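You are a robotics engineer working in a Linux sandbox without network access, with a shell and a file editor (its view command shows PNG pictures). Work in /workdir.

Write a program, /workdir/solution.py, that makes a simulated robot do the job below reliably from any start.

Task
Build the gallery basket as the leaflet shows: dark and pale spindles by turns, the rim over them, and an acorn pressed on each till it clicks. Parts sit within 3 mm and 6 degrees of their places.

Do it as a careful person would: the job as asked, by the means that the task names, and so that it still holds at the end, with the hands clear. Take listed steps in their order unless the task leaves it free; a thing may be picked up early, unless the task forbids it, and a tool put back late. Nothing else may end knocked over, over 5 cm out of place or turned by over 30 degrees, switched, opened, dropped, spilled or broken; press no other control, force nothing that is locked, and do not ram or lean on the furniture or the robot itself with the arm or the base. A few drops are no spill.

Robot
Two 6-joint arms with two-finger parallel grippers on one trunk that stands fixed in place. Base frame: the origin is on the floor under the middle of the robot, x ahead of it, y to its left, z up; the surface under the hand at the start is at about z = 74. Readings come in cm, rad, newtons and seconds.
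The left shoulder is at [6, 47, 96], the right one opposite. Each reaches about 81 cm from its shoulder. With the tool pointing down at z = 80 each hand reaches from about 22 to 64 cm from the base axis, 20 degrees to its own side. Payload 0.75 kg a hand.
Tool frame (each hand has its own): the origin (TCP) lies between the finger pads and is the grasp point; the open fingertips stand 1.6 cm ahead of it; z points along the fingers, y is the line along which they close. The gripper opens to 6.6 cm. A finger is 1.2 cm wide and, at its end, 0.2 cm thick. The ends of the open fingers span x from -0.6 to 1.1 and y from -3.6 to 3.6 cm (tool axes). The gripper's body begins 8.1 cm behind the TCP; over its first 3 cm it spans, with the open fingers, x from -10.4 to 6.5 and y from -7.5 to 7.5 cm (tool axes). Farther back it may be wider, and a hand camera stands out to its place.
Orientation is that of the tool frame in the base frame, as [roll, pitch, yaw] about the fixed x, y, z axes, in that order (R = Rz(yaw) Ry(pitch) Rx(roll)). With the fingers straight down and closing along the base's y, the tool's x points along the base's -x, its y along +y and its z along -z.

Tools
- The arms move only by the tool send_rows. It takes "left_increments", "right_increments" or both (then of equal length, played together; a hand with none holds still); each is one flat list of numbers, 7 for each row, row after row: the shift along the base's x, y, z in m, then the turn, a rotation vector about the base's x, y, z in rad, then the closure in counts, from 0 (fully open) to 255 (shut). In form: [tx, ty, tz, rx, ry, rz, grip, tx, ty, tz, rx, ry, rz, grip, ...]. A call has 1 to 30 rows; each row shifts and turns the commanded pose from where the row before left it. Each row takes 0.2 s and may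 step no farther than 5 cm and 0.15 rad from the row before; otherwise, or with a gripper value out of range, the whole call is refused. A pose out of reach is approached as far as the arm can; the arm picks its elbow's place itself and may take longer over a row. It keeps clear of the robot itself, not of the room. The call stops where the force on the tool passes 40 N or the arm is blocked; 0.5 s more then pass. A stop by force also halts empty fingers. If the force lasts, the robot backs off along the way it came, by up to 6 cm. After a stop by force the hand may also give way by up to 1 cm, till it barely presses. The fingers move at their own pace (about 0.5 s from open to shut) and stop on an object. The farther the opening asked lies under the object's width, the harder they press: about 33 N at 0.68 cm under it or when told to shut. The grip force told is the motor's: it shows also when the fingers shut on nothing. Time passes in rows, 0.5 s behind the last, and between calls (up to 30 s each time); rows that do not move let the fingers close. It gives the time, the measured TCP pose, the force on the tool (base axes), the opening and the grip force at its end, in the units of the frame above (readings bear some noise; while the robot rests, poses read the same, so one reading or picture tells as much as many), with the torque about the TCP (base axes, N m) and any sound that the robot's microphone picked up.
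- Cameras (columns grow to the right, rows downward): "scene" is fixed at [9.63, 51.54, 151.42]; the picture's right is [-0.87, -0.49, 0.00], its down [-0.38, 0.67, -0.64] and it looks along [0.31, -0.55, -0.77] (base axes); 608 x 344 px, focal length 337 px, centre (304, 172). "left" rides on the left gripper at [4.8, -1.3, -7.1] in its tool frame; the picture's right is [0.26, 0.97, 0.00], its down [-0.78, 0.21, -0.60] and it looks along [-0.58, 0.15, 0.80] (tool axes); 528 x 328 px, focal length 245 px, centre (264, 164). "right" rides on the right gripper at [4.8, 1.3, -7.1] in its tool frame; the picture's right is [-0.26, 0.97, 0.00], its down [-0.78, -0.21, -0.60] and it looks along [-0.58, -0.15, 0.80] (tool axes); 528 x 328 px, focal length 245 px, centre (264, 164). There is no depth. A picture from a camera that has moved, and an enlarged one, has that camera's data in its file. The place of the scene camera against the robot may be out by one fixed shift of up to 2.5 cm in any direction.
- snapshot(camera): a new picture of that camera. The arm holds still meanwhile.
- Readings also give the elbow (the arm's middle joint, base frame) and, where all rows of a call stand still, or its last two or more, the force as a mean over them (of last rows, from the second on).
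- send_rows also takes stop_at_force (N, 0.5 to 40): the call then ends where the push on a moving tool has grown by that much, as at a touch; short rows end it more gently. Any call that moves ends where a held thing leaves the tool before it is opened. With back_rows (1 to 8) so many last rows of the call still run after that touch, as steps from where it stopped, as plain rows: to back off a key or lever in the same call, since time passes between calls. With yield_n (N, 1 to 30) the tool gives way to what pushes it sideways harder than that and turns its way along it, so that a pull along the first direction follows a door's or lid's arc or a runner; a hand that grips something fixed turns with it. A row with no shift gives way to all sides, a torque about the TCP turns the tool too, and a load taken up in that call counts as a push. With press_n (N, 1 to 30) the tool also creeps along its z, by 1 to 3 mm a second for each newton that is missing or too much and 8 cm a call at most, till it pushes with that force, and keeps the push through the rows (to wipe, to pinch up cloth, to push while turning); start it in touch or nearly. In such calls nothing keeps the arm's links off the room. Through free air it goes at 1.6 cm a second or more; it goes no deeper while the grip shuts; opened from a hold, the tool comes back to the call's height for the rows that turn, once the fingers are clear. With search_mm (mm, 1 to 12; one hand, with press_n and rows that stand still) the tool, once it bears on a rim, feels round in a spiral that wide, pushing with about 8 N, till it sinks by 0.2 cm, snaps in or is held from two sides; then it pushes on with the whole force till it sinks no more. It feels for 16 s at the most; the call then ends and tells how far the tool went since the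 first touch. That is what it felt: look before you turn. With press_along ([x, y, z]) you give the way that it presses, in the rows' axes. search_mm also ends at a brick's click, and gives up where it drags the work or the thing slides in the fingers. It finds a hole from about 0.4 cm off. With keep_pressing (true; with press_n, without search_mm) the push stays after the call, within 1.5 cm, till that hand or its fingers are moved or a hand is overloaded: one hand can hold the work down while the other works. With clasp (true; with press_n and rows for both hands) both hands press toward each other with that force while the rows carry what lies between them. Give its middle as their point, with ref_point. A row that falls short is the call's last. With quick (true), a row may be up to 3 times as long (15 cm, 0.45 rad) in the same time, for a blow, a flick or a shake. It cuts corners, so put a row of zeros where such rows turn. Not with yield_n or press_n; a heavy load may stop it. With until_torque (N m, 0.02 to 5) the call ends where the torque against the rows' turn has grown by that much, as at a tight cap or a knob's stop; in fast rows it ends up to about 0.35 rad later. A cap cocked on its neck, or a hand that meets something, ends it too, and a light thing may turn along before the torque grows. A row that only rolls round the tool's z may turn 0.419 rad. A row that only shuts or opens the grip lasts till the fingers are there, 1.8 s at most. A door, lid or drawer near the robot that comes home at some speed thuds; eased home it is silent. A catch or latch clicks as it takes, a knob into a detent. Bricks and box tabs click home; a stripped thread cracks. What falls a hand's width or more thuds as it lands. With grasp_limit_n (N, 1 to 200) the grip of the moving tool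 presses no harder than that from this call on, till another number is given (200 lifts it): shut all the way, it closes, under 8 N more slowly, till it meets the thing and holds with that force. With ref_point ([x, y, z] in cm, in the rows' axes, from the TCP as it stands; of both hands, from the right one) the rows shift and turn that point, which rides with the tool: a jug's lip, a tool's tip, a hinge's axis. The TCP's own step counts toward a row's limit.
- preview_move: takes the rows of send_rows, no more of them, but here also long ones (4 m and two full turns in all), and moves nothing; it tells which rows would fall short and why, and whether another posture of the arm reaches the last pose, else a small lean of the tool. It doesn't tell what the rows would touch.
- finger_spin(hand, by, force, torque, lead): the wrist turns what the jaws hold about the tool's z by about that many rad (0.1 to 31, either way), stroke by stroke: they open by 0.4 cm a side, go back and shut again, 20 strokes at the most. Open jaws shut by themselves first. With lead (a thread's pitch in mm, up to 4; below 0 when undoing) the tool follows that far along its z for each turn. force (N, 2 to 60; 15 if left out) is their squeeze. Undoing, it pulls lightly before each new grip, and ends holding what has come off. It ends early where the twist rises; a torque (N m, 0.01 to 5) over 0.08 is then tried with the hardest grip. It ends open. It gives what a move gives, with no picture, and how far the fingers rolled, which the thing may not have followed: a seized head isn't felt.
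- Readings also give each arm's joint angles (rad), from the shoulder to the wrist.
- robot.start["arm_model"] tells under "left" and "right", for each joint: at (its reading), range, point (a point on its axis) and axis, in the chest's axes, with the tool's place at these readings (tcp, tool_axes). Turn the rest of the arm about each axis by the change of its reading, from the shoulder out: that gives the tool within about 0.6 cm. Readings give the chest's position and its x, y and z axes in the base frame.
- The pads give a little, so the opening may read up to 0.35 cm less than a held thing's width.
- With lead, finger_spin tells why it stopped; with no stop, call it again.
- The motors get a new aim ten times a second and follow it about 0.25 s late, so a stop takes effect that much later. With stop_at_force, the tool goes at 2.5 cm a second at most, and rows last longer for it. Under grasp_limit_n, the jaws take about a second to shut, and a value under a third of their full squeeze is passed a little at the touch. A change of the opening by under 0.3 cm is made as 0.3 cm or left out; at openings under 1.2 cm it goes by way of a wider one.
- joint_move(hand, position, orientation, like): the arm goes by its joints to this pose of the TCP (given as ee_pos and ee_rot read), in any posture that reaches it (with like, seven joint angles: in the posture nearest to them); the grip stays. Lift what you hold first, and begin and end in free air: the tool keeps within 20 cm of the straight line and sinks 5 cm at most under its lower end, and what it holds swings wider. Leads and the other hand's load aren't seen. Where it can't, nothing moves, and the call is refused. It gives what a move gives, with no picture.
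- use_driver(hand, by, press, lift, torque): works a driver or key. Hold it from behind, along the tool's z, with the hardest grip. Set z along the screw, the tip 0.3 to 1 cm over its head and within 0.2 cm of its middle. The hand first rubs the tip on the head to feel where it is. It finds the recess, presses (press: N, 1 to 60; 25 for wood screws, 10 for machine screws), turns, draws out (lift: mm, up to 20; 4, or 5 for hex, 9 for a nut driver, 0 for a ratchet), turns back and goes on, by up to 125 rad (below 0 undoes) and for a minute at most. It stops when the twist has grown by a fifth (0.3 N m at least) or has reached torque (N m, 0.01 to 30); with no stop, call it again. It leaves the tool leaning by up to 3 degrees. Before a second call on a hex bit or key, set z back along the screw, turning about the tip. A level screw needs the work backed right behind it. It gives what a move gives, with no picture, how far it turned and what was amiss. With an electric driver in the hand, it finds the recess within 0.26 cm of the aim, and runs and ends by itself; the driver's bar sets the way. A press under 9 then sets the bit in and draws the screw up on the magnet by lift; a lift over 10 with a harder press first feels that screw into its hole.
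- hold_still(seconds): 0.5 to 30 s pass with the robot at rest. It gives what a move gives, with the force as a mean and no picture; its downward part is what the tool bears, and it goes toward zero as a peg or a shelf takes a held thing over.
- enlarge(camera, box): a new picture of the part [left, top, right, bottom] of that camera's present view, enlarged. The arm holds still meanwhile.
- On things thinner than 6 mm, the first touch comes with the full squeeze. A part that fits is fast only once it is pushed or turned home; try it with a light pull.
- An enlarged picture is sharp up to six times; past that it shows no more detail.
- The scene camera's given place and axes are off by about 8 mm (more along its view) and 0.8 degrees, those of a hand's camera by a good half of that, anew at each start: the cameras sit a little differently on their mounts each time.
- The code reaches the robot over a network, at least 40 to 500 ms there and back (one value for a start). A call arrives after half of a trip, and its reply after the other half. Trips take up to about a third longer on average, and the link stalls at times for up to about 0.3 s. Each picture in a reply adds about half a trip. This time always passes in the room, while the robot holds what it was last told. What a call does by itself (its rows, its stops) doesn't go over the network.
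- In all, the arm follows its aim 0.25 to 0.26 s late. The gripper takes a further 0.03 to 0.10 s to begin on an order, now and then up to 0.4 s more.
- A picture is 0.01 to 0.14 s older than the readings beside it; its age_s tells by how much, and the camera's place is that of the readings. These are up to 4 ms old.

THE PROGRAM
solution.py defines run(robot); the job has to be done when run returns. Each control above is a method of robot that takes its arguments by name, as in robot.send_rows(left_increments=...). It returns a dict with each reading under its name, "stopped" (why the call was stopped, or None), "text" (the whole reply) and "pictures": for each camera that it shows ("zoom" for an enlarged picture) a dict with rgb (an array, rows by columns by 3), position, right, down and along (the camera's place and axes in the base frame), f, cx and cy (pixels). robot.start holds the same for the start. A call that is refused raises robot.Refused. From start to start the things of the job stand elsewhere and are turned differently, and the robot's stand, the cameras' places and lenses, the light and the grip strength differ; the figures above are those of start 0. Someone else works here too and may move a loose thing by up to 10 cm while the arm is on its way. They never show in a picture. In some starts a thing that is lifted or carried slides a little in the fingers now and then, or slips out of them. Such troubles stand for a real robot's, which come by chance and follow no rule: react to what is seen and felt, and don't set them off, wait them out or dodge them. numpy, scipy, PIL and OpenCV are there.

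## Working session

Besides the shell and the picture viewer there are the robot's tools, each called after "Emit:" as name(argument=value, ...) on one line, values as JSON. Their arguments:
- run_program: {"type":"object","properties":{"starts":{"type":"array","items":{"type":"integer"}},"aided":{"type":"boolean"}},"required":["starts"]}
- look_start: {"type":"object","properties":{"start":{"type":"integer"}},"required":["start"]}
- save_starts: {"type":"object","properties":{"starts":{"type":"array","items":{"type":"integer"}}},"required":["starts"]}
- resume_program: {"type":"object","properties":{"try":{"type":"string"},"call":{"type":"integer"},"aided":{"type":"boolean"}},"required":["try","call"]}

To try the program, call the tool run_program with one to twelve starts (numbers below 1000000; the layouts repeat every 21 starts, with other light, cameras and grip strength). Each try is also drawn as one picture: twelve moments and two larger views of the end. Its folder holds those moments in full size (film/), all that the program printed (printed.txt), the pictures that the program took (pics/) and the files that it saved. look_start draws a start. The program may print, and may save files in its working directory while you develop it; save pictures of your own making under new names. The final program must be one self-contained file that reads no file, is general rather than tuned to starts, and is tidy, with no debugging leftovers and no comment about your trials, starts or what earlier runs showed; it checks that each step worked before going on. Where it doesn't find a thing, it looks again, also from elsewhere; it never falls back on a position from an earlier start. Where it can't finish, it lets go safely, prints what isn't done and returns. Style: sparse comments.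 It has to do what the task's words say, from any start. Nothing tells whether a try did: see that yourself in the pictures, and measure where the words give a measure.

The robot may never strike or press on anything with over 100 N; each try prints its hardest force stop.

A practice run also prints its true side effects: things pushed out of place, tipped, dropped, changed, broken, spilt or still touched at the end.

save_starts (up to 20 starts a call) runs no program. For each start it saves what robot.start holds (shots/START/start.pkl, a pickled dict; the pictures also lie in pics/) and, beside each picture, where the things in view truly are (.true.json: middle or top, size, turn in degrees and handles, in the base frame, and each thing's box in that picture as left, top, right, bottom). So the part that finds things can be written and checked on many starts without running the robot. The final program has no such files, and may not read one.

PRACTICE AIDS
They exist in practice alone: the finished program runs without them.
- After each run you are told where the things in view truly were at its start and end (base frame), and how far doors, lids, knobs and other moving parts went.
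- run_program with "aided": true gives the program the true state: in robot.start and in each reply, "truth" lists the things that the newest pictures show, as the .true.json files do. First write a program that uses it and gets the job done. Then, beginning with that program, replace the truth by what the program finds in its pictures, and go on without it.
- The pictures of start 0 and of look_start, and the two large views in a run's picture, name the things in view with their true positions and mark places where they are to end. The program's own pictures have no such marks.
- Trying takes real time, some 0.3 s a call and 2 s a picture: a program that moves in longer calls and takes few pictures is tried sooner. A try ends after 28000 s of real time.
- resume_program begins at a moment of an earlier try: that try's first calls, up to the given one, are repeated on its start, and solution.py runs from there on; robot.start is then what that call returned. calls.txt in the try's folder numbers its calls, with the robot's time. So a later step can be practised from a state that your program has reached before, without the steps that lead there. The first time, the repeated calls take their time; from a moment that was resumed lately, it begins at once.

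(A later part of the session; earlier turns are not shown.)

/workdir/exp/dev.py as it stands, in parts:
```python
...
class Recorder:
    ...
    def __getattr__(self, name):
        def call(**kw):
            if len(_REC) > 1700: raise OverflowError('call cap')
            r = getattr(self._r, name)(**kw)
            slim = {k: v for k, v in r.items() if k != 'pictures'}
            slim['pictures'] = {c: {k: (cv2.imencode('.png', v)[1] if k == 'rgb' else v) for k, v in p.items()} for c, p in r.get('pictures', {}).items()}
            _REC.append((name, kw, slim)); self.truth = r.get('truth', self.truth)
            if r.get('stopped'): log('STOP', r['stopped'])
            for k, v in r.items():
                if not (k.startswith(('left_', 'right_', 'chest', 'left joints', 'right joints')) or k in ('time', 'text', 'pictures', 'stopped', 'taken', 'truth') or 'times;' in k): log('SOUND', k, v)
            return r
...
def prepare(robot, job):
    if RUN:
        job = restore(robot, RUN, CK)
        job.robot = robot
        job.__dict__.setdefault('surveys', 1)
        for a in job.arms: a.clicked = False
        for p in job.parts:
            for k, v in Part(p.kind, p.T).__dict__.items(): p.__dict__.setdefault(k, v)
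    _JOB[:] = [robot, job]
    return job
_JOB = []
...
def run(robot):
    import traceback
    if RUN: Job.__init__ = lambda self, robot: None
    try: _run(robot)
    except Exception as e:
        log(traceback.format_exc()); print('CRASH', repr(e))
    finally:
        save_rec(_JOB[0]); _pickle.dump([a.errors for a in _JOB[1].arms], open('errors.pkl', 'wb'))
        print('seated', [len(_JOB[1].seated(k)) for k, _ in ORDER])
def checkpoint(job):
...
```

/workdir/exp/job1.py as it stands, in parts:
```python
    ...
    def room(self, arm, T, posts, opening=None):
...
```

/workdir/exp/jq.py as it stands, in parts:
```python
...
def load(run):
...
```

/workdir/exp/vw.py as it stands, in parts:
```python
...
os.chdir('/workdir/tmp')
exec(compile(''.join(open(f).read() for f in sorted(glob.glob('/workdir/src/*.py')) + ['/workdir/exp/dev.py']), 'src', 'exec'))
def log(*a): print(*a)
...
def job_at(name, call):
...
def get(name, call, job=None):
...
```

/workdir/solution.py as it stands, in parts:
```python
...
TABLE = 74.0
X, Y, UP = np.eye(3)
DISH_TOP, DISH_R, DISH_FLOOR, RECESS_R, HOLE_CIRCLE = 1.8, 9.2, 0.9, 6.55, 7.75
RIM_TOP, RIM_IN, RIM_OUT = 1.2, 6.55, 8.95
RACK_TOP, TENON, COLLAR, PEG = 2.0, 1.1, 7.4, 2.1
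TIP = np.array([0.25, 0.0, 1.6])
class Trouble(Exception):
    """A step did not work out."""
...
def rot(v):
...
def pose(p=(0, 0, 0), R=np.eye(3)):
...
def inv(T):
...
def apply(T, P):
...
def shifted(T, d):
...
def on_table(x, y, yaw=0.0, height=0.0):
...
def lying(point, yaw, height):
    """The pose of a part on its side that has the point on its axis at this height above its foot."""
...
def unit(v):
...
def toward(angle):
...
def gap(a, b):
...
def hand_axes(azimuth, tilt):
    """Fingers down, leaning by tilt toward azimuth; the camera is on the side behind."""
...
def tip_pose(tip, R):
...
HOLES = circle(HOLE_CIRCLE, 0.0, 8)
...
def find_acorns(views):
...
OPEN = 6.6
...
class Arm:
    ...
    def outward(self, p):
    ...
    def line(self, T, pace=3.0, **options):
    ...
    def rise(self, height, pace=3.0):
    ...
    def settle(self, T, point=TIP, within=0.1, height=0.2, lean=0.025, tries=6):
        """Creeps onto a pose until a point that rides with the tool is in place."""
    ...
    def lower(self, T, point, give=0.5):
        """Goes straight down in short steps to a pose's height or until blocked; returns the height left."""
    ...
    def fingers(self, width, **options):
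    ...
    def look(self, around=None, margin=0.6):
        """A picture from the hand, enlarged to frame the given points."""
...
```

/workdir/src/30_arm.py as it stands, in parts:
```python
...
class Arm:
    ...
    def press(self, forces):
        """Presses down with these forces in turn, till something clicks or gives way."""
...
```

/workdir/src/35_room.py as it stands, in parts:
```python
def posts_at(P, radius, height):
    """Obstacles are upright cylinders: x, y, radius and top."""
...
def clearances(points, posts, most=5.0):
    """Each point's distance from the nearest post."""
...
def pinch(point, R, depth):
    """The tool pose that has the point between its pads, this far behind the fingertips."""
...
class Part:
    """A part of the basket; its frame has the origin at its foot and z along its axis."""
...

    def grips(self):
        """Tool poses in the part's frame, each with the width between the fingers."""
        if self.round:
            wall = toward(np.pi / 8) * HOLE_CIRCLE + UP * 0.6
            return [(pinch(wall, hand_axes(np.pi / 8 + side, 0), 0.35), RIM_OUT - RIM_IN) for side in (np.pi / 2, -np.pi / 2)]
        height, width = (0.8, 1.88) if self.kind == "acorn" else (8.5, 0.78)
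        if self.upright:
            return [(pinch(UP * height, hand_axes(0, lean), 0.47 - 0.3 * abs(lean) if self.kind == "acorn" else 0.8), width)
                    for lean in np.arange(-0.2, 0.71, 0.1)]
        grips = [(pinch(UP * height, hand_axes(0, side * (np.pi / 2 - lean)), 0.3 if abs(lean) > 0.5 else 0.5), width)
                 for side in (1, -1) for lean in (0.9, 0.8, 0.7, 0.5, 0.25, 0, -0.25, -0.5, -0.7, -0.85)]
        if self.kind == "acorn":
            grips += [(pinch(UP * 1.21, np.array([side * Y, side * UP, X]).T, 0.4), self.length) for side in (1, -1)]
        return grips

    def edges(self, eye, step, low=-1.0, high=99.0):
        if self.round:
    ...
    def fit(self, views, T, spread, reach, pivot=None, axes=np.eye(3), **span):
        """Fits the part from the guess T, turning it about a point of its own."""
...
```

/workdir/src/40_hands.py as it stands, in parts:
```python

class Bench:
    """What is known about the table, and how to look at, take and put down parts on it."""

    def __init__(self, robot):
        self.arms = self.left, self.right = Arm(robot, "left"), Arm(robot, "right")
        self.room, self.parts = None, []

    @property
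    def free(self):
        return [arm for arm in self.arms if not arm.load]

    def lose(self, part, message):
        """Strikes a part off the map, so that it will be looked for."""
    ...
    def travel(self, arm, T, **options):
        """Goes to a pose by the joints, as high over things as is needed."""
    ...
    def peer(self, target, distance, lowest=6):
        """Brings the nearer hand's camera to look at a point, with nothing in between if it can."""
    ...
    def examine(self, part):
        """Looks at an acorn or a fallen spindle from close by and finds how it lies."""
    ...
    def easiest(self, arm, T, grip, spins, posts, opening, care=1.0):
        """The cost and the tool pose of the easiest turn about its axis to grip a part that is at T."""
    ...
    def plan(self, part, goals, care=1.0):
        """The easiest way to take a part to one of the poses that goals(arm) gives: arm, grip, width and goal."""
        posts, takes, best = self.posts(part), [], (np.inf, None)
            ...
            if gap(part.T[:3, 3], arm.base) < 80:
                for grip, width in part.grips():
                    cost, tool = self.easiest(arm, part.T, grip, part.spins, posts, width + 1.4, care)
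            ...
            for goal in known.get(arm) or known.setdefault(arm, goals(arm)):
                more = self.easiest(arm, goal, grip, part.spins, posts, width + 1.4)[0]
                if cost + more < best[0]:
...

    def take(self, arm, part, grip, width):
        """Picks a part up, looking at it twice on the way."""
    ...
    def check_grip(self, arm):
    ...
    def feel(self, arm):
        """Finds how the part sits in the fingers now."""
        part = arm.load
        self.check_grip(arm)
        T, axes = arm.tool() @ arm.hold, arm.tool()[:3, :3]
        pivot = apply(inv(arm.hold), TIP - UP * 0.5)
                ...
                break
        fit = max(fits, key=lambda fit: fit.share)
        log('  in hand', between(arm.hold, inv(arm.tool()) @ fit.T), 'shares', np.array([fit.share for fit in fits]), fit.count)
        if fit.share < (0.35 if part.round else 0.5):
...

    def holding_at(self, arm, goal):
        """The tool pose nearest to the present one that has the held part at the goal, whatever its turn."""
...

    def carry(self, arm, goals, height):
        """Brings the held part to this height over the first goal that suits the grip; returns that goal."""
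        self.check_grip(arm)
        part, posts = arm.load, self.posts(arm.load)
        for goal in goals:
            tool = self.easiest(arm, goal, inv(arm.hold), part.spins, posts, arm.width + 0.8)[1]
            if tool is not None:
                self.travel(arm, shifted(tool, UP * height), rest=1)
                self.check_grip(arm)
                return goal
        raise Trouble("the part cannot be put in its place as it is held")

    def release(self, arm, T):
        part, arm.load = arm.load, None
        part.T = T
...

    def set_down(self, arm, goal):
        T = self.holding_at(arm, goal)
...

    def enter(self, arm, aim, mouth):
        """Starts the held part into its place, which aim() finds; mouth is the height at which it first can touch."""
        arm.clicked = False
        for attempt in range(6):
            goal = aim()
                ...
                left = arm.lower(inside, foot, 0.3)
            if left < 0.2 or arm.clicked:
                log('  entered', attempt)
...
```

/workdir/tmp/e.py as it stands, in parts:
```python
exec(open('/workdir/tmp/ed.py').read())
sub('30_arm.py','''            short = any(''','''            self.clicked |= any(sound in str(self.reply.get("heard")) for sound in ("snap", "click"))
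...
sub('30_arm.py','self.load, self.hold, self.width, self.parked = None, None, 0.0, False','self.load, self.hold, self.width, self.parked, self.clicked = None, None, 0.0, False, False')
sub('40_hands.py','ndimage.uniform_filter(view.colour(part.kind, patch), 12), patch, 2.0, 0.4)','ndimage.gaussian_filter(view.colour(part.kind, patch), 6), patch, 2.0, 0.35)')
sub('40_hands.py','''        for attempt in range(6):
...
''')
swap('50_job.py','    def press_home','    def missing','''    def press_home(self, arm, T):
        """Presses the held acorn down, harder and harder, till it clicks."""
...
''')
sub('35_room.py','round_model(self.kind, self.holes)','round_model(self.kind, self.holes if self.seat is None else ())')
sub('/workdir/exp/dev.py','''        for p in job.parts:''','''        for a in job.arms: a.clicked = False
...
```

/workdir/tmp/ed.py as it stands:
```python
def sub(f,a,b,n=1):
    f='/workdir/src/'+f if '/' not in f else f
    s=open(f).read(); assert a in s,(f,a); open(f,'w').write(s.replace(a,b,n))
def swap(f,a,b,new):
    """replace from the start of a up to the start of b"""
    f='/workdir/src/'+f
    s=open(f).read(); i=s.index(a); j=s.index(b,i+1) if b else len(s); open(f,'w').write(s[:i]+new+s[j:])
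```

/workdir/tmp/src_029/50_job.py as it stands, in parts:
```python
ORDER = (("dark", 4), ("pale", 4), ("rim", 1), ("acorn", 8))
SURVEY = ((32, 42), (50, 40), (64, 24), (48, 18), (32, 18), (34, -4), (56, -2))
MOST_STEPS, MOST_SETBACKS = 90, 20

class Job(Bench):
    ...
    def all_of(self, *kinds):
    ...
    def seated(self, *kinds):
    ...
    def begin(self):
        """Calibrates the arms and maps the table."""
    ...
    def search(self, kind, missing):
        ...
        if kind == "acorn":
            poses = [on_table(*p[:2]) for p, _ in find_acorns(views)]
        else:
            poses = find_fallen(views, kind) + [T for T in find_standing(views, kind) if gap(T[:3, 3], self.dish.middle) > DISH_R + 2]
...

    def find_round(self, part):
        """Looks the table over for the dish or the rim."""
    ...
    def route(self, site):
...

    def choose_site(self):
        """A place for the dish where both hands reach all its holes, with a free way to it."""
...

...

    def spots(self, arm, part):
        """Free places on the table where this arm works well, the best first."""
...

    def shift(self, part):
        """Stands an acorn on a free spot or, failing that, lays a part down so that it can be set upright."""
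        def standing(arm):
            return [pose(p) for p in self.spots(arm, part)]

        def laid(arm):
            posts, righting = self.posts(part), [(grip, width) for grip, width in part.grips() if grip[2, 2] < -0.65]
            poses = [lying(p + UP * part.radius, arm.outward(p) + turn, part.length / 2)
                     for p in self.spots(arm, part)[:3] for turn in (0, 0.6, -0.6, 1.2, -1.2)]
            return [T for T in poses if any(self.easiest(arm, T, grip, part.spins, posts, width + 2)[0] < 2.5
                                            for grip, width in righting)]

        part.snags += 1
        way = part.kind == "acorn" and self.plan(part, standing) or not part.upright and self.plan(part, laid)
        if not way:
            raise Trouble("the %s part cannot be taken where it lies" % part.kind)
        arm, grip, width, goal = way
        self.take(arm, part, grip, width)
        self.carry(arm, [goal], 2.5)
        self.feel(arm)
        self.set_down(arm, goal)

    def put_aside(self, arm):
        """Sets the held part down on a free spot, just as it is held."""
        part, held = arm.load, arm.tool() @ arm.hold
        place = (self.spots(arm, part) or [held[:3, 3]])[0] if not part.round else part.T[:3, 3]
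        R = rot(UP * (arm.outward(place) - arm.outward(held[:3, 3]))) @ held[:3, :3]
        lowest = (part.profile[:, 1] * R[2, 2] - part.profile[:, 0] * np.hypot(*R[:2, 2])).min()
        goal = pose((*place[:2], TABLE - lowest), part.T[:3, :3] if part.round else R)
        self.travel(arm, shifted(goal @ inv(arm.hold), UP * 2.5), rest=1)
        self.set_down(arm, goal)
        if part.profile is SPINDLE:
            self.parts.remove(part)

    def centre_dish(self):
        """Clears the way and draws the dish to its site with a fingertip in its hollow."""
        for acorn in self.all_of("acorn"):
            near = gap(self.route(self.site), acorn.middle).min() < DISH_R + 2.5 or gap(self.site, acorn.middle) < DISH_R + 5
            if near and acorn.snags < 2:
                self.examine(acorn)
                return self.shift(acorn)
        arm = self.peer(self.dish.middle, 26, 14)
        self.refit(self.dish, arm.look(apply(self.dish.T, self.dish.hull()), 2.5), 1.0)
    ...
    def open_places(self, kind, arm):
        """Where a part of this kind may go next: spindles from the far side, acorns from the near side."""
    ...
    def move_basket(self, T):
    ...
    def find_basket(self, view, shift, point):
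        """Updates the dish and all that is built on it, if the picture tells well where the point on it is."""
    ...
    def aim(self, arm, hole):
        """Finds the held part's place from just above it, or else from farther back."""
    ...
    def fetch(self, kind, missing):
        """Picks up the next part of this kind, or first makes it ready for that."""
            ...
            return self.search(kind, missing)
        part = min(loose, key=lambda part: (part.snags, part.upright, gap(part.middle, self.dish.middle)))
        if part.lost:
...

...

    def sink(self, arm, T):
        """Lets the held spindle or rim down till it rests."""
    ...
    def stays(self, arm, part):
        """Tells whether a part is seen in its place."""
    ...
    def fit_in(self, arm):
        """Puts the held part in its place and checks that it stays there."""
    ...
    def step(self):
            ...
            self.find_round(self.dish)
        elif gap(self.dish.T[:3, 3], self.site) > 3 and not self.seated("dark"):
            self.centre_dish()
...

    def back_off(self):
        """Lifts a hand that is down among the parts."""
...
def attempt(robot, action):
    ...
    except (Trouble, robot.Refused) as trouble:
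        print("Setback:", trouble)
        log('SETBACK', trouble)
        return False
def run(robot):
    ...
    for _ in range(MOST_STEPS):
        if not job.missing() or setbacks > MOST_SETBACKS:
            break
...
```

```bash
cd /workdir; cat > tmp/e1.py <<'E'
exec(open('/workdir/tmp/ed.py').read())
sub('35_room.py','''    def grips(self):
        """Tool poses in the part's frame, each with the width between the fingers."""''','''    def grips(self, rough=False):
        """Tool poses in the part's frame, each with the width between the fingers; rough ones take an acorn askew."""''')
sub('35_room.py','''self.length) for side in (1, -1)]
''','''self.length) for side in (1, -1)]
            grips += [(pinch(UP, rot(X * skew) @ hand_axes(0, side * np.pi / 2 + lean), 0.3), 2.05)
                      for skew in (-0.7, -0.35, 0.35, 0.7) for side in (1, -1) for lean in (-0.8, -0.7, 0.7, 0.8) if rough]
''')
sub('40_hands.py','for grip, width in part.grips():','for grip, width in part.grips(care < 1):')
sub('40_hands.py','more = self.easiest(arm, goal, grip, part.spins, posts, width + 1.4)[0]','more = self.easiest(arm, goal, grip, part.spins, posts, width + 1.4, care)[0]')
sub('40_hands.py','''        fit = max(fits, key=lambda fit: fit.share)
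        log('  in hand\'''','''        fit = max(fits, key=lambda fit: fit.share - 0.3 * np.linalg.norm(fit.T[:3, 2] - T[:3, 2]))
        log('  in hand\'''')
swap('40_hands.py','    def carry(','    def release(','''    def carry(self, arm, goals, height):
        """Brings the held part to this height over the first goal that suits the grip; returns that goal, if any."""
        self.check_grip(arm)
        part, posts = arm.load, self.posts(arm.load)
        for care in (1.0, BOLD):
            for goal in goals:
                tool = self.easiest(arm, goal, inv(arm.hold), part.spins, posts, arm.width + 0.8, care)[1]
                if tool is not None:
                    self.travel(arm, shifted(tool, UP * height), rest=1)
                    self.check_grip(arm)
                    return goal
        return None

''')
swap('40_hands.py','    def set_down(','    def enter(','''    def set_down(self, arm, goals):
        """Sets the held part down in the first of these poses that suits the grip; tells whether one did."""
        goal = self.carry(arm, goals, 2.5)
        if goal is not None:
            T = self.holding_at(arm, goal)
            arm.line(shifted(T, UP * 0.8), 0.7)
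            arm.settle(shifted(T, UP * 0.6), within=0.3, tries=2)
            arm.lower(shifted(T, UP * 0.03), arm.hold[:3, 3], 0.3)
            self.release(arm, arm.tool() @ arm.hold)
        return goal is not None

''')
sub('40_hands.py','        arm.clicked = False\n','        clicks = arm.clicks\n')
sub('40_hands.py','if left < 0.2 or arm.clicked:','if left < 0.2 or arm.clicks > clicks:')
sub('40_hands.py','''

class Bench:''','''

BOLD = 0.4  # The share of the usual safety margins that is kept where there is no other way.


class Bench:''')

sub('50_job.py','MOST_STEPS, MOST_SETBACKS = 90, 20','MOST_STEPS, MOST_SETBACKS = 140, 25')
sub('50_job.py','''poses = [on_table(*p[:2]) for p, _ in find_acorns(views)]
''','''poses = [on_table(*p[:2], height=DISH_FLOOR * (gap(p, self.dish.middle) < RECESS_R)) for p, _ in find_acorns(views)]
''')
swap('50_job.py','    def choose_site(','    def spots(','''    def shadow(self, acorn):
        """About where the hand's body is when it takes this acorn."""
        back = min(((arm.base - acorn.middle) * (1, 1, 0) for arm in self.arms), key=np.linalg.norm)
        return acorn.middle + unit(back) * np.clip(np.linalg.norm(back) - 58, 0, 12)

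    def choose_site(self):
        """A place for the dish where both hands reach all its holes, with a free way to it."""
        acorns, here = self.all_of("acorn"), self.dish.T[:3, 3]
        posts = self.posts(self.dish, *acorns)
        shadows = [self.shadow(acorn) for acorn in acorns if gap(self.shadow(acorn), acorn.middle) > 7]
        sites = [here] + [np.array([x, y, TABLE]) for x in np.arange(11.5, 24) + self.room.front for y in range(-10, 11)]

        def cost(site):
            reach = max(gap(site, self.left.base) - 2, gap(site, self.right.base))
            way = clearances(self.route(site)[3:], posts, 15).min() - DISH_R if site is not here else 9
            return max(reach, 54) + 0.3 * max(self.room.front + 17 - site[0], 0) + 2 * (site is not here) \\
                + 0.03 * gap(site, here) + 10 * max(1.5 - way, 0) + sum(max(17 - gap(site, p), 0) for p in shadows)
        return min(sites, key=cost)

    def strays(self):
        """Acorns that are in the dish's way, or that the finished basket would shield."""
        return [acorn for acorn in self.all_of("acorn")
                if acorn.snags < 2 and gap(self.route(self.site), acorn.middle).min() < DISH_R + 2.5
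                or acorn.snags < 1 and gap(self.site, self.shadow(acorn)) < 17]

''')
swap('50_job.py','    def shift(','        arm = self.peer(self.dish.middle, 26, 14)','''    def shift(self, part):
        """Stands an acorn on a free spot or, failing that, lays a part down so that it can be set upright."""
        def standing(arm):
            return [pose(p) for p in self.spots(arm, part)]

        def laid(arm):
            posts, righting = self.posts(part), [(grip, width) for grip, width in part.grips() if grip[2, 2] < -0.65]
            poses = [lying(p + UP * part.radius, arm.outward(p) + turn, part.length / 2)
                     for p in self.spots(arm, part)[:3] for turn in (0, 0.6, -0.6, 1.2, -1.2)]
            return [T for T in poses if any(self.easiest(arm, T, grip, part.spins, posts, width + 2)[0] < 2.5
                                            for grip, width in righting)]

        part.snags += 1
        acorn, way = part.kind == "acorn", None
        if acorn or not part.upright:
            way = acorn and self.plan(part, standing) or not part.upright and self.plan(part, laid) \\
                or self.plan(part, lambda arm: [part.T], BOLD)
        if not way:
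            raise Trouble("the %s part cannot be taken where it lies" % part.kind)
        arm, grip, width, goal = way
        goals = [goal] if goal is not part.T else []
        self.take(arm, part, grip, width)
        if not self.set_down(arm, goals):
            self.put_aside(arm)

    def put_aside(self, arm):
        """Sets the held part down on a free spot: upright if it is an acorn, else just as it is held."""
        def as_held(p):
            T = pose(p, hand_axes(arm.outward(p), 0)) @ arm.hold
            lowest = T[2, 3] - TABLE + (part.profile @ (-np.hypot(*T[:2, 2]), T[2, 2])).min()
            return shifted(T, UP * max(-lowest, TIP[2] + 0.1))

        part = arm.load
        spots = [] if part.round else self.spots(arm, part)
        upright = [pose(p) for p in spots if part.kind == "acorn"]
        if not any(self.set_down(arm, goals) for goals in (upright, [as_held(p) for p in spots], [part.T])):
            raise Trouble("there is no place to put the %s part down" % part.kind)

    def centre_dish(self):
        """Draws the dish to its site with a fingertip in its hollow."""
''')
swap('50_job.py','        part = min(loose, key','    def sink(','''        part = min(loose, key=lambda part: (part.snags - 1.5 * part.upright, gap(part.middle, self.dish.middle)))
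        if part.lost:
            return self.find_round(part)
        if kind == "acorn" or not part.upright:
            self.examine(part)
        way = None
        for care in (1.0, BOLD) if part.upright or kind != "acorn" else ():
            way = way or self.plan(part, lambda arm: self.open_places(kind, arm), care)
        if not way:
            return self.shift(part)
        part.snags += 1
        arm, grip, width, _ = way
        self.take(arm, part, grip, width)
        part.snags = 0
        if part.round:
            self.feel(arm)

    def push_on(self, arm, T, goal, clicks):
        """Pushes the held acorn onto its peg; if it slides in the fingers instead of clicking, checks that it is on."""
        if arm.clicks <= clicks:
            arm.lower(shifted(T, UP * 0.1), arm.hold[:3, 3], 0.3)
        if arm.clicks <= clicks:
            arm.press((8, 12, 16))
        if arm.clicks <= clicks:
            self.feel(arm)
            held = inv(goal) @ arm.tool() @ arm.hold
            log('  unclicked at', held[:3, 3], held[:3, 2])
            if gap(held[:3, 3], (0, 0)) > 0.75 or held[2, 3] > 0.5 or held[2, 2] < 0.96:
                raise Trouble("an acorn is not on its peg")

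    def press_home(self, acorn):
        """Presses an acorn that sits on its peg till it clicks, with the fingertips astride its top."""
        acorn.snags += 1
        posts, unclicked = self.posts(acorn), self.unclicked()
        options = [(*self.easiest(arm, acorn.T, tip_pose(UP * 2.05, hand_axes(0, lean)), acorn.spins, posts, 1.0), arm)
                   for arm in self.free for lean in np.arange(0, 0.7, 0.1)]
        _, T, arm = min(options, key=lambda option: option[0] + 0.3 * option[2].parked)
        if T is None:
            raise Trouble("an acorn is out of reach")
        grip = inv(acorn.T) @ T
        self.travel(arm, shifted(T, UP * 3), rest=1)
        self.find_basket(arm.look(), 0.8, acorn.middle)
        arm.fingers(1.0)
        T = acorn.T @ grip
        arm.line(shifted(T, UP * 1.2), 0.7)
        arm.settle(shifted(T, UP * 0.8), within=0.12)
        left = arm.lower(shifted(T, -UP * 0.2), TIP, 0.3)
        log('  on top', arm.side, T[:3, 2], left - 0.2)
        if self.unclicked() >= unclicked:
            arm.press((10, 14, 18, 22))
        arm.rise(3.5, 0.7)
        if self.unclicked() >= unclicked:
            raise Trouble("an acorn did not click")
        acorn.snags = 3

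''')
swap('50_job.py','        part = arm.load\n        part.snags += 1\n        mouth','    def back_off(','''        part, clicks = arm.load, arm.clicks
        part.snags += 1
        mouth = {"rim": PEG, "acorn": PEG - RIM_TOP}.get(part.kind, TENON)
        goal = self.carry(arm, self.open_places(part.kind, arm), mouth + 2.5)
        if goal is None:
            return self.put_aside(arm)
        hole = 0 if part.round else gap(apply(self.dish.T, HOLES), goal[:3, 3]).argmin()
        T, goal = self.enter(arm, lambda: self.aim(arm, hole), mouth)
        self.push_on(arm, T, goal, clicks) if part.kind == "acorn" else self.sink(arm, T)
        clicked = arm.clicks > clicks
        part.seat, part.snags = hole, 3 * clicked
        self.release(arm, goal)
        arm.fingers(min(arm.width + 3.5, OPEN))
        if not (clicked or self.stays(arm, part) or self.stays(self.peer(part.middle, 26, 14), part)):
            part.seat = None
            self.lose(part, "the %s part did not stay in its place")

    def missing(self):
        return [(kind, count - len(self.seated(kind))) for kind, count in ORDER if len(self.seated(kind)) < count]

    def unclicked(self):
        return max(len(self.seated("acorn")) - sum(arm.clicks for arm in self.arms), 0)

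    def step(self):
        """Does the next piece of work."""
        if self.site is None:
            return self.begin()
        kind, missing = (self.missing() or [(None, 0)])[0]
        holder = next((arm for arm in self.arms if arm.load), None)
        loose = min(self.seated("acorn"), key=lambda acorn: acorn.snags) if self.unclicked() else None
        bare = not self.seated("dark")
        if holder and (holder.load.kind != kind or holder.load.snags > 2):
            self.put_aside(holder)
        elif self.dish.lost:
            self.find_round(self.dish)
        elif holder:
            self.fit_in(holder)
        elif bare and self.strays():
            stray = min(self.strays(), key=lambda acorn: acorn.snags)
            self.examine(stray)
            self.shift(stray)
        elif bare and gap(self.dish.T[:3, 3], self.site) > 3:
            self.centre_dish()
        elif loose and (loose.snags < 2 or not missing):
            self.press_home(loose)
        else:
            self.fetch(kind, missing)

''')
sub('50_job.py','if not job.missing() or setbacks > MOST_SETBACKS:','if not (job.missing() or job.unclicked()) or setbacks > MOST_SETBACKS:')
sub('50_job.py','''        print("Setback:", trouble)
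''','''        print("Setback:", trouble)  #final
''')
s=open('/workdir/src/50_job.py').read()
s=s.rstrip('\n')+'''
    if job.unclicked():
        print("Not done: %d acorn(s) did not click" % job.unclicked())
'''
open('/workdir/src/50_job.py','w').write(s)
sub('/workdir/exp/dev.py','> 1700','> 2100')
sub('/workdir/exp/dev.py','        for a in job.arms: a.clicked = False\n','        for a in job.arms: a.__dict__.setdefault("clicks", 0)\n        job.right.clicks += job.unclicked() * ("clicked" in job.right.__dict__)\n')
sub('/workdir/exp/dev.py',"or 'times;' in k)","or 'times;' in k or k.startswith('stop'))")
sub('/workdir/exp/dev.py',"for k, _ in ORDER])","for k, _ in ORDER], 'unclicked', _JOB[1].unclicked(), 'setbacks', open('log.txt').read().count('SETBACK'))")
E
python3 tmp/e1.py; cat > build.sh <<'E'
#!/bin/sh
cd /workdir; cat src/*.py exp/dev.py "$@" | grep -v '#final' > solution.py; python3 -c "import ast;ast.parse(open('solution.py').read())"; python3 -m pyflakes solution.py 2>/dev/null | head
E
./build.sh; cat > tmp/t.py <<'E'
exec(open('/workdir/exp/vw.py').read())
import time
job=job_at('029s51',1080); arm=job.right; posts=posts_at(np.array([0,0,0.]),1,1)
for care in (0.4,):
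  for d in (70,71,72,73,74):
    row=''
    for a in np.arange(0,np.pi*2,np.pi/12):
        part=Part('acorn',lying(arm.base*(1,1,0)+toward(0.5)*d+UP*74.94,0.5+a,1.0))
        c=min(job.easiest(arm,part.T,g,part.spins,posts,w+1.4,care)[0] for g,w in part.grips(True))
        row+='#' if c<np.inf else '.'
    print(care,d,row)
for s in range(42,54):
    job=job_at('029s%d'%s,64); old=job.site; job.site=job.choose_site()
    print(s,'front',job.room.front,old[:2],job.site[:2],[a.T[:2,3].round(0).tolist() for a in job.strays()])
E
python3 tmp/t.py
```

```text
0.4 70 ########################
0.4 71 ########################
0.4 72 ########################
0.4 73 #####.#.#########.#.####
0.4 74 ........................
42 front 25.0 [36.5 -1. ] [36.5 -1. ] [[30.0, -2.0], [31.0, -10.0]]
43 front 26.0 [37.5 -1. ] [37.5 -1. ] [[38.0, 5.0], [45.0, -13.0], [39.0, -11.0], [28.0, 0.0]]
44 front 26.0 [37.5 -1. ] [37.5 -1. ] [[42.0, -16.0], [31.0, -2.0], [30.0, -13.0]]
45 front 26.0 [37.5 -1. ] [37.5 -1. ] [[48.0, -8.0], [58.0, -2.0], [36.0, -10.0]]
46 front 26.0 [37.5 -1. ] [37.5 -1. ] [[42.0, -14.0], [36.0, -2.0], [32.0, 15.0]]
47 front 20.0 [34.5 -1. ] [32.5 -1. ] [[37.0, -9.0], [31.0, -14.0], [28.0, -1.0], [50.0, 1.0]]
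48 front 20.0 [34.5 -1. ] [34.5 -1. ] [[42.0, -9.0], [35.0, -9.0], [59.0, -0.0], [28.0, -11.0]]
49 front 20.0 [34.5 -1. ] [34.5 -1. ] [[47.0, -8.0], [40.0, -10.0], [29.0, -6.0], [34.0, -7.0], [27.0, -12.0]]
50 front 25.0 [36.5 -1. ] [36.5 -1. ] [[47.0, -10.0], [50.0, 8.0], [41.0, -11.0], [32.0, -2.0], [37.0, -1.0]]
51 front 30.0 [41.5 -1. ] [41.5 -1. ] [[37.0, -14.0], [43.0, -3.0], [44.0, -17.0], [63.0, -3.0]]
52 front 30.0 [41.5  1. ] [41.5  1. ] [[40.0, -12.0], [35.0, -14.0], [38.0, 10.0], [36.0, -2.0]]
53 front 20.0 [31.5  4. ] [31.5  4. ] [[33.0, -5.0], [28.0, 9.0], [35.0, -10.0]]
```

```bash
cd /workdir; cat > tmp/e1.py <<'E'
exec(open('/workdir/tmp/ed.py').read())
sub('50_job.py','''        part.snags += 1
        acorn, way =''','''        acorn, way =''')
sub('50_job.py','''            return self.shift(part)
        part.snags += 1
''','''            return self.shift(part)
''')
sub('50_job.py','''        if part.lost:
            return self.find_round(part)
''','''        part.snags += 1
        if part.lost:
            return self.find_round(part)
''')
sub('50_job.py','''            self.examine(stray)
''','''            stray.snags += 1
            self.examine(stray)
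''')
E
python3 tmp/e1.py; cat > tmp/t.py <<'E'
exec(open('/workdir/exp/vw.py').read())
T=min(job_at('029s51',1080).all_of('acorn'),key=lambda a:gap(a.T[:3,3],(62,-2))).T
for c in (64,140,200,240,280,320):
    job=job_at('029s51',c); part=min(job.all_of('acorn'),key=lambda a:gap(a.T[:3,3],(62,-2))); part.T=T
    print(c,len(job.seated('dark')),job.dish.T[:2,3],[p.T[:2,3].round(0).tolist() for p in job.all_of('dark')])
    job.plan(part,lambda arm:[part.T],BOLD)
job=job_at('029s51',1080); part=min(job.all_of('acorn'),key=lambda a:gap(a.T[:3,3],(62,-2)))
D=job.dish.T.copy()
for d in ((0,0),(-1,0),(0,1),(-1,1),(0,2),(0,3)):
    job.move_basket(shifted(D,np.r_[d,0])); print(d,end=''); job.plan(part,lambda arm:[part.T],BOLD)
E
python3 tmp/t.py | cut -c1-200
```

```text
64 0 [45.26 13.87] [[56.0, -5.0], [56.0, -10.0], [55.0, -15.0], [55.0, -20.0]]
plan acorn [62.18 -2.3  74.73] [ 0.56 -0.83 -0.02] cost inf None
140 0 [45.26 13.87] [[56.0, -5.0], [56.0, -10.0], [55.0, -15.0], [55.0, -20.0]]
plan acorn [62.18 -2.3  74.73] [ 0.56 -0.83 -0.02] cost inf None
200 1 [42.2  -0.66] [[48.0, 5.0], [56.0, -10.0], [55.0, -15.0], [55.0, -20.0]]
plan acorn [62.18 -2.3  74.73] [ 0.56 -0.83 -0.02] cost inf None
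240 2 [42.17 -0.77] [[48.0, 5.0], [37.0, 5.0], [55.0, -15.0], [55.0, -20.0]]
plan acorn [62.18 -2.3  74.73] [ 0.56 -0.83 -0.02] cost inf None
280 3 [42.14 -0.8 ] [[48.0, 5.0], [37.0, 5.0], [47.0, -6.0], [54.0, -20.0]]
plan acorn [62.18 -2.3  74.73] [ 0.56 -0.83 -0.02] cost inf None
320 4 [42.16 -0.77] [[48.0, 5.0], [37.0, 5.0], [47.0, -6.0], [37.0, -6.0]]
plan acorn [62.18 -2.3  74.73] [ 0.56 -0.83 -0.02] cost 2.37 ('right', array([ 0.53,  0.37, -0.77]), array([62.18, -2.3 , 74.73]))
(0, 0)plan acorn [62.18 -2.3  74.73] [ 0.56 -0.83 -0.02] cost inf None
(-1, 0)plan acorn [62.18 -2.3  74.73] [ 0.56 -0.83 -0.02] cost 2.37 ('right', array([ 0.53,  0.37, -0.77]), array([62.18, -2.3 , 74.73]))
(0, 1)plan acorn [62.18 -2.3  74.73] [ 0.56 -0.83 -0.02] cost inf None
(-1, 1)plan acorn [62.18 -2.3  74.73] [ 0.56 -0.83 -0.02] cost 2.37 ('right', array([ 0.53,  0.37, -0.77]), array([62.18, -2.3 , 74.73]))
(0, 2)plan acorn [62.18 -2.3  74.73] [ 0.56 -0.83 -0.02] cost inf None
(0, 3)plan acorn [62.18 -2.3  74.73] [ 0.56 -0.83 -0.02] cost 2.37 ('right', array([ 0.53,  0.37, -0.77]), array([62.18, -2.3 , 74.73]))
```

```bash
cd /workdir; cat > tmp/e1.py <<'E'
exec(open('/workdir/tmp/ed.py').read())
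swap('50_job.py','    def strays(','    def spots(','''    def stray(self):
        """An acorn to be moved early: it is in the dish's way, or the finished basket would shield it."""
        for acorn in sorted(self.all_of("acorn"), key=lambda acorn: acorn.snags):
            if acorn.snags < 2 and not self.seated("dark") and gap(self.route(self.site), acorn.middle).min() < DISH_R + 2.5:
                return acorn
            if acorn.snags < 3 and gap(self.site, self.shadow(acorn)) < 16.5:
                if not acorn.snags or self.plan(acorn, lambda arm: [acorn.T], BOLD):
                    return acorn
        return None

''')
sub('50_job.py','''        bare = not self.seated("dark")
''','''        stray = self.stray() if self.rim.seat is None and not holder else None
''')
sub('50_job.py','''        elif bare and self.strays():
            stray = min(self.strays(), key=lambda acorn: acorn.snags)
''','''        elif stray:
''')
sub('50_job.py','elif bare and gap(self.dish.T[:3, 3], self.site) > 3:','elif gap(self.dish.T[:3, 3], self.site) > 3 and not self.seated("dark"):')
sub('50_job.py','np.arange(11.5, 24) + self.room.front','np.arange(10.5, 24) + self.room.front')
swap('50_job.py','            return max(reach, 54)','        return min(sites, key=cost)','''            edge = np.interp(site[0] - self.room.front, (10.5, 11.5, 17), (2.6, 1.65, 0))
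            return max(reach, 54) + edge + 2 * (site is not here) + 0.03 * gap(site, here) + 10 * max(1.5 - way, 0) \\
                + sum(max(17 - gap(site, p), 0) for p in shadows)
''')
E
python3 tmp/e1.py; ./build.sh; cat > tmp/t.py <<'E'
exec(open('/workdir/exp/vw.py').read())
for s in range(42,54):
    job=job_at('029s%d'%s,64); old=job.site; job.site=job.choose_site()
    print(s,'front',job.room.front,old[:2],job.site[:2],job.stray().T[:2,3])
E
python3 tmp/t.py; grep -n "checkpoint" runs/029_start46/log.txt | awk '{printf "%s %s; ",$3,$4}' | cut -c1-700; grep -A3 "check rim" runs/029_start4[69]/log.txt | grep checkp
```

```text
42 front 25.0 [36.5 -1. ] [36.5 -1. ] [29.6 -2.4]
43 front 26.0 [37.5 -1. ] [37.5 -1. ] [37.6  4.8]
44 front 26.0 [37.5 -1. ] [37.5 -1. ] [ 42.4 -15.6]
45 front 26.0 [37.5 -1. ] [36.5 -1. ] [47.6 -8. ]
46 front 26.0 [37.5 -1. ] [37.5 -1. ] [ 42. -14.]
47 front 20.0 [34.5 -1. ] [32.5 -1. ] [37.2 -9.2]
48 front 20.0 [34.5 -1. ] [34.5 -1. ] [42.4 -9.2]
49 front 20.0 [34.5 -1. ] [34.5 -1. ] [47.2 -8. ]
50 front 25.0 [36.5 -1. ] [36.5 -1. ] [46.8 -9.6]
51 front 30.0 [41.5 -1. ] [40.5 -1. ] [ 37.2 -13.6]
52 front 30.0 [41.5  1. ] [41.5  1. ] [ 40.4 -12. ]
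53 front 20.0 [31.5  4. ] [31.5  4. ] [33.2 -4.8]
61 t=110; 87 t=158; 109 t=192; 159 t=294; 172 t=311; 217 t=362; 227 t=376; 247 t=400; 259 t=416; 275 t=434; 287 t=449; 321 t=491; 333 t=510; 358 t=542; 370 t=559; 384 t=574; 400 t=594; 419 t=618; 434 t=637; 452 t=658; 468 t=676; 491 t=704; 516 t=737; 539 t=771; 560 t=804; 576 t=827; 577 t=829; 578 t=832; 579 t=834; 585 t=845; 599 t=871; 615 t=892; 639 t=926; 667 t=968; 691 t=1007; 714 t=1042; 738 t=1080; 753 t=1103; 774 t=1127; 792 t=1148; 793 t=1150; 801 t=1162; 816 t=1180; 837 t=1204; 860 t=1230; 861 t=1232; 868 t=1243; 885 t=1266; 908 t=1293; 914 t=1299; 914 t=1299; 922 t=1310; 938 t=1330; 960 t=1356; 977 t=1375; 978 t=1377; 985 t=1388; 1002 t=1407; 1019 t=1428; 1040 t=1451; 1057 t=1476; 
runs/029_start46/log.txt-[491] checkpoint 491 t=704
runs/029_start49/log.txt-[565] checkpoint 565 t=800
```

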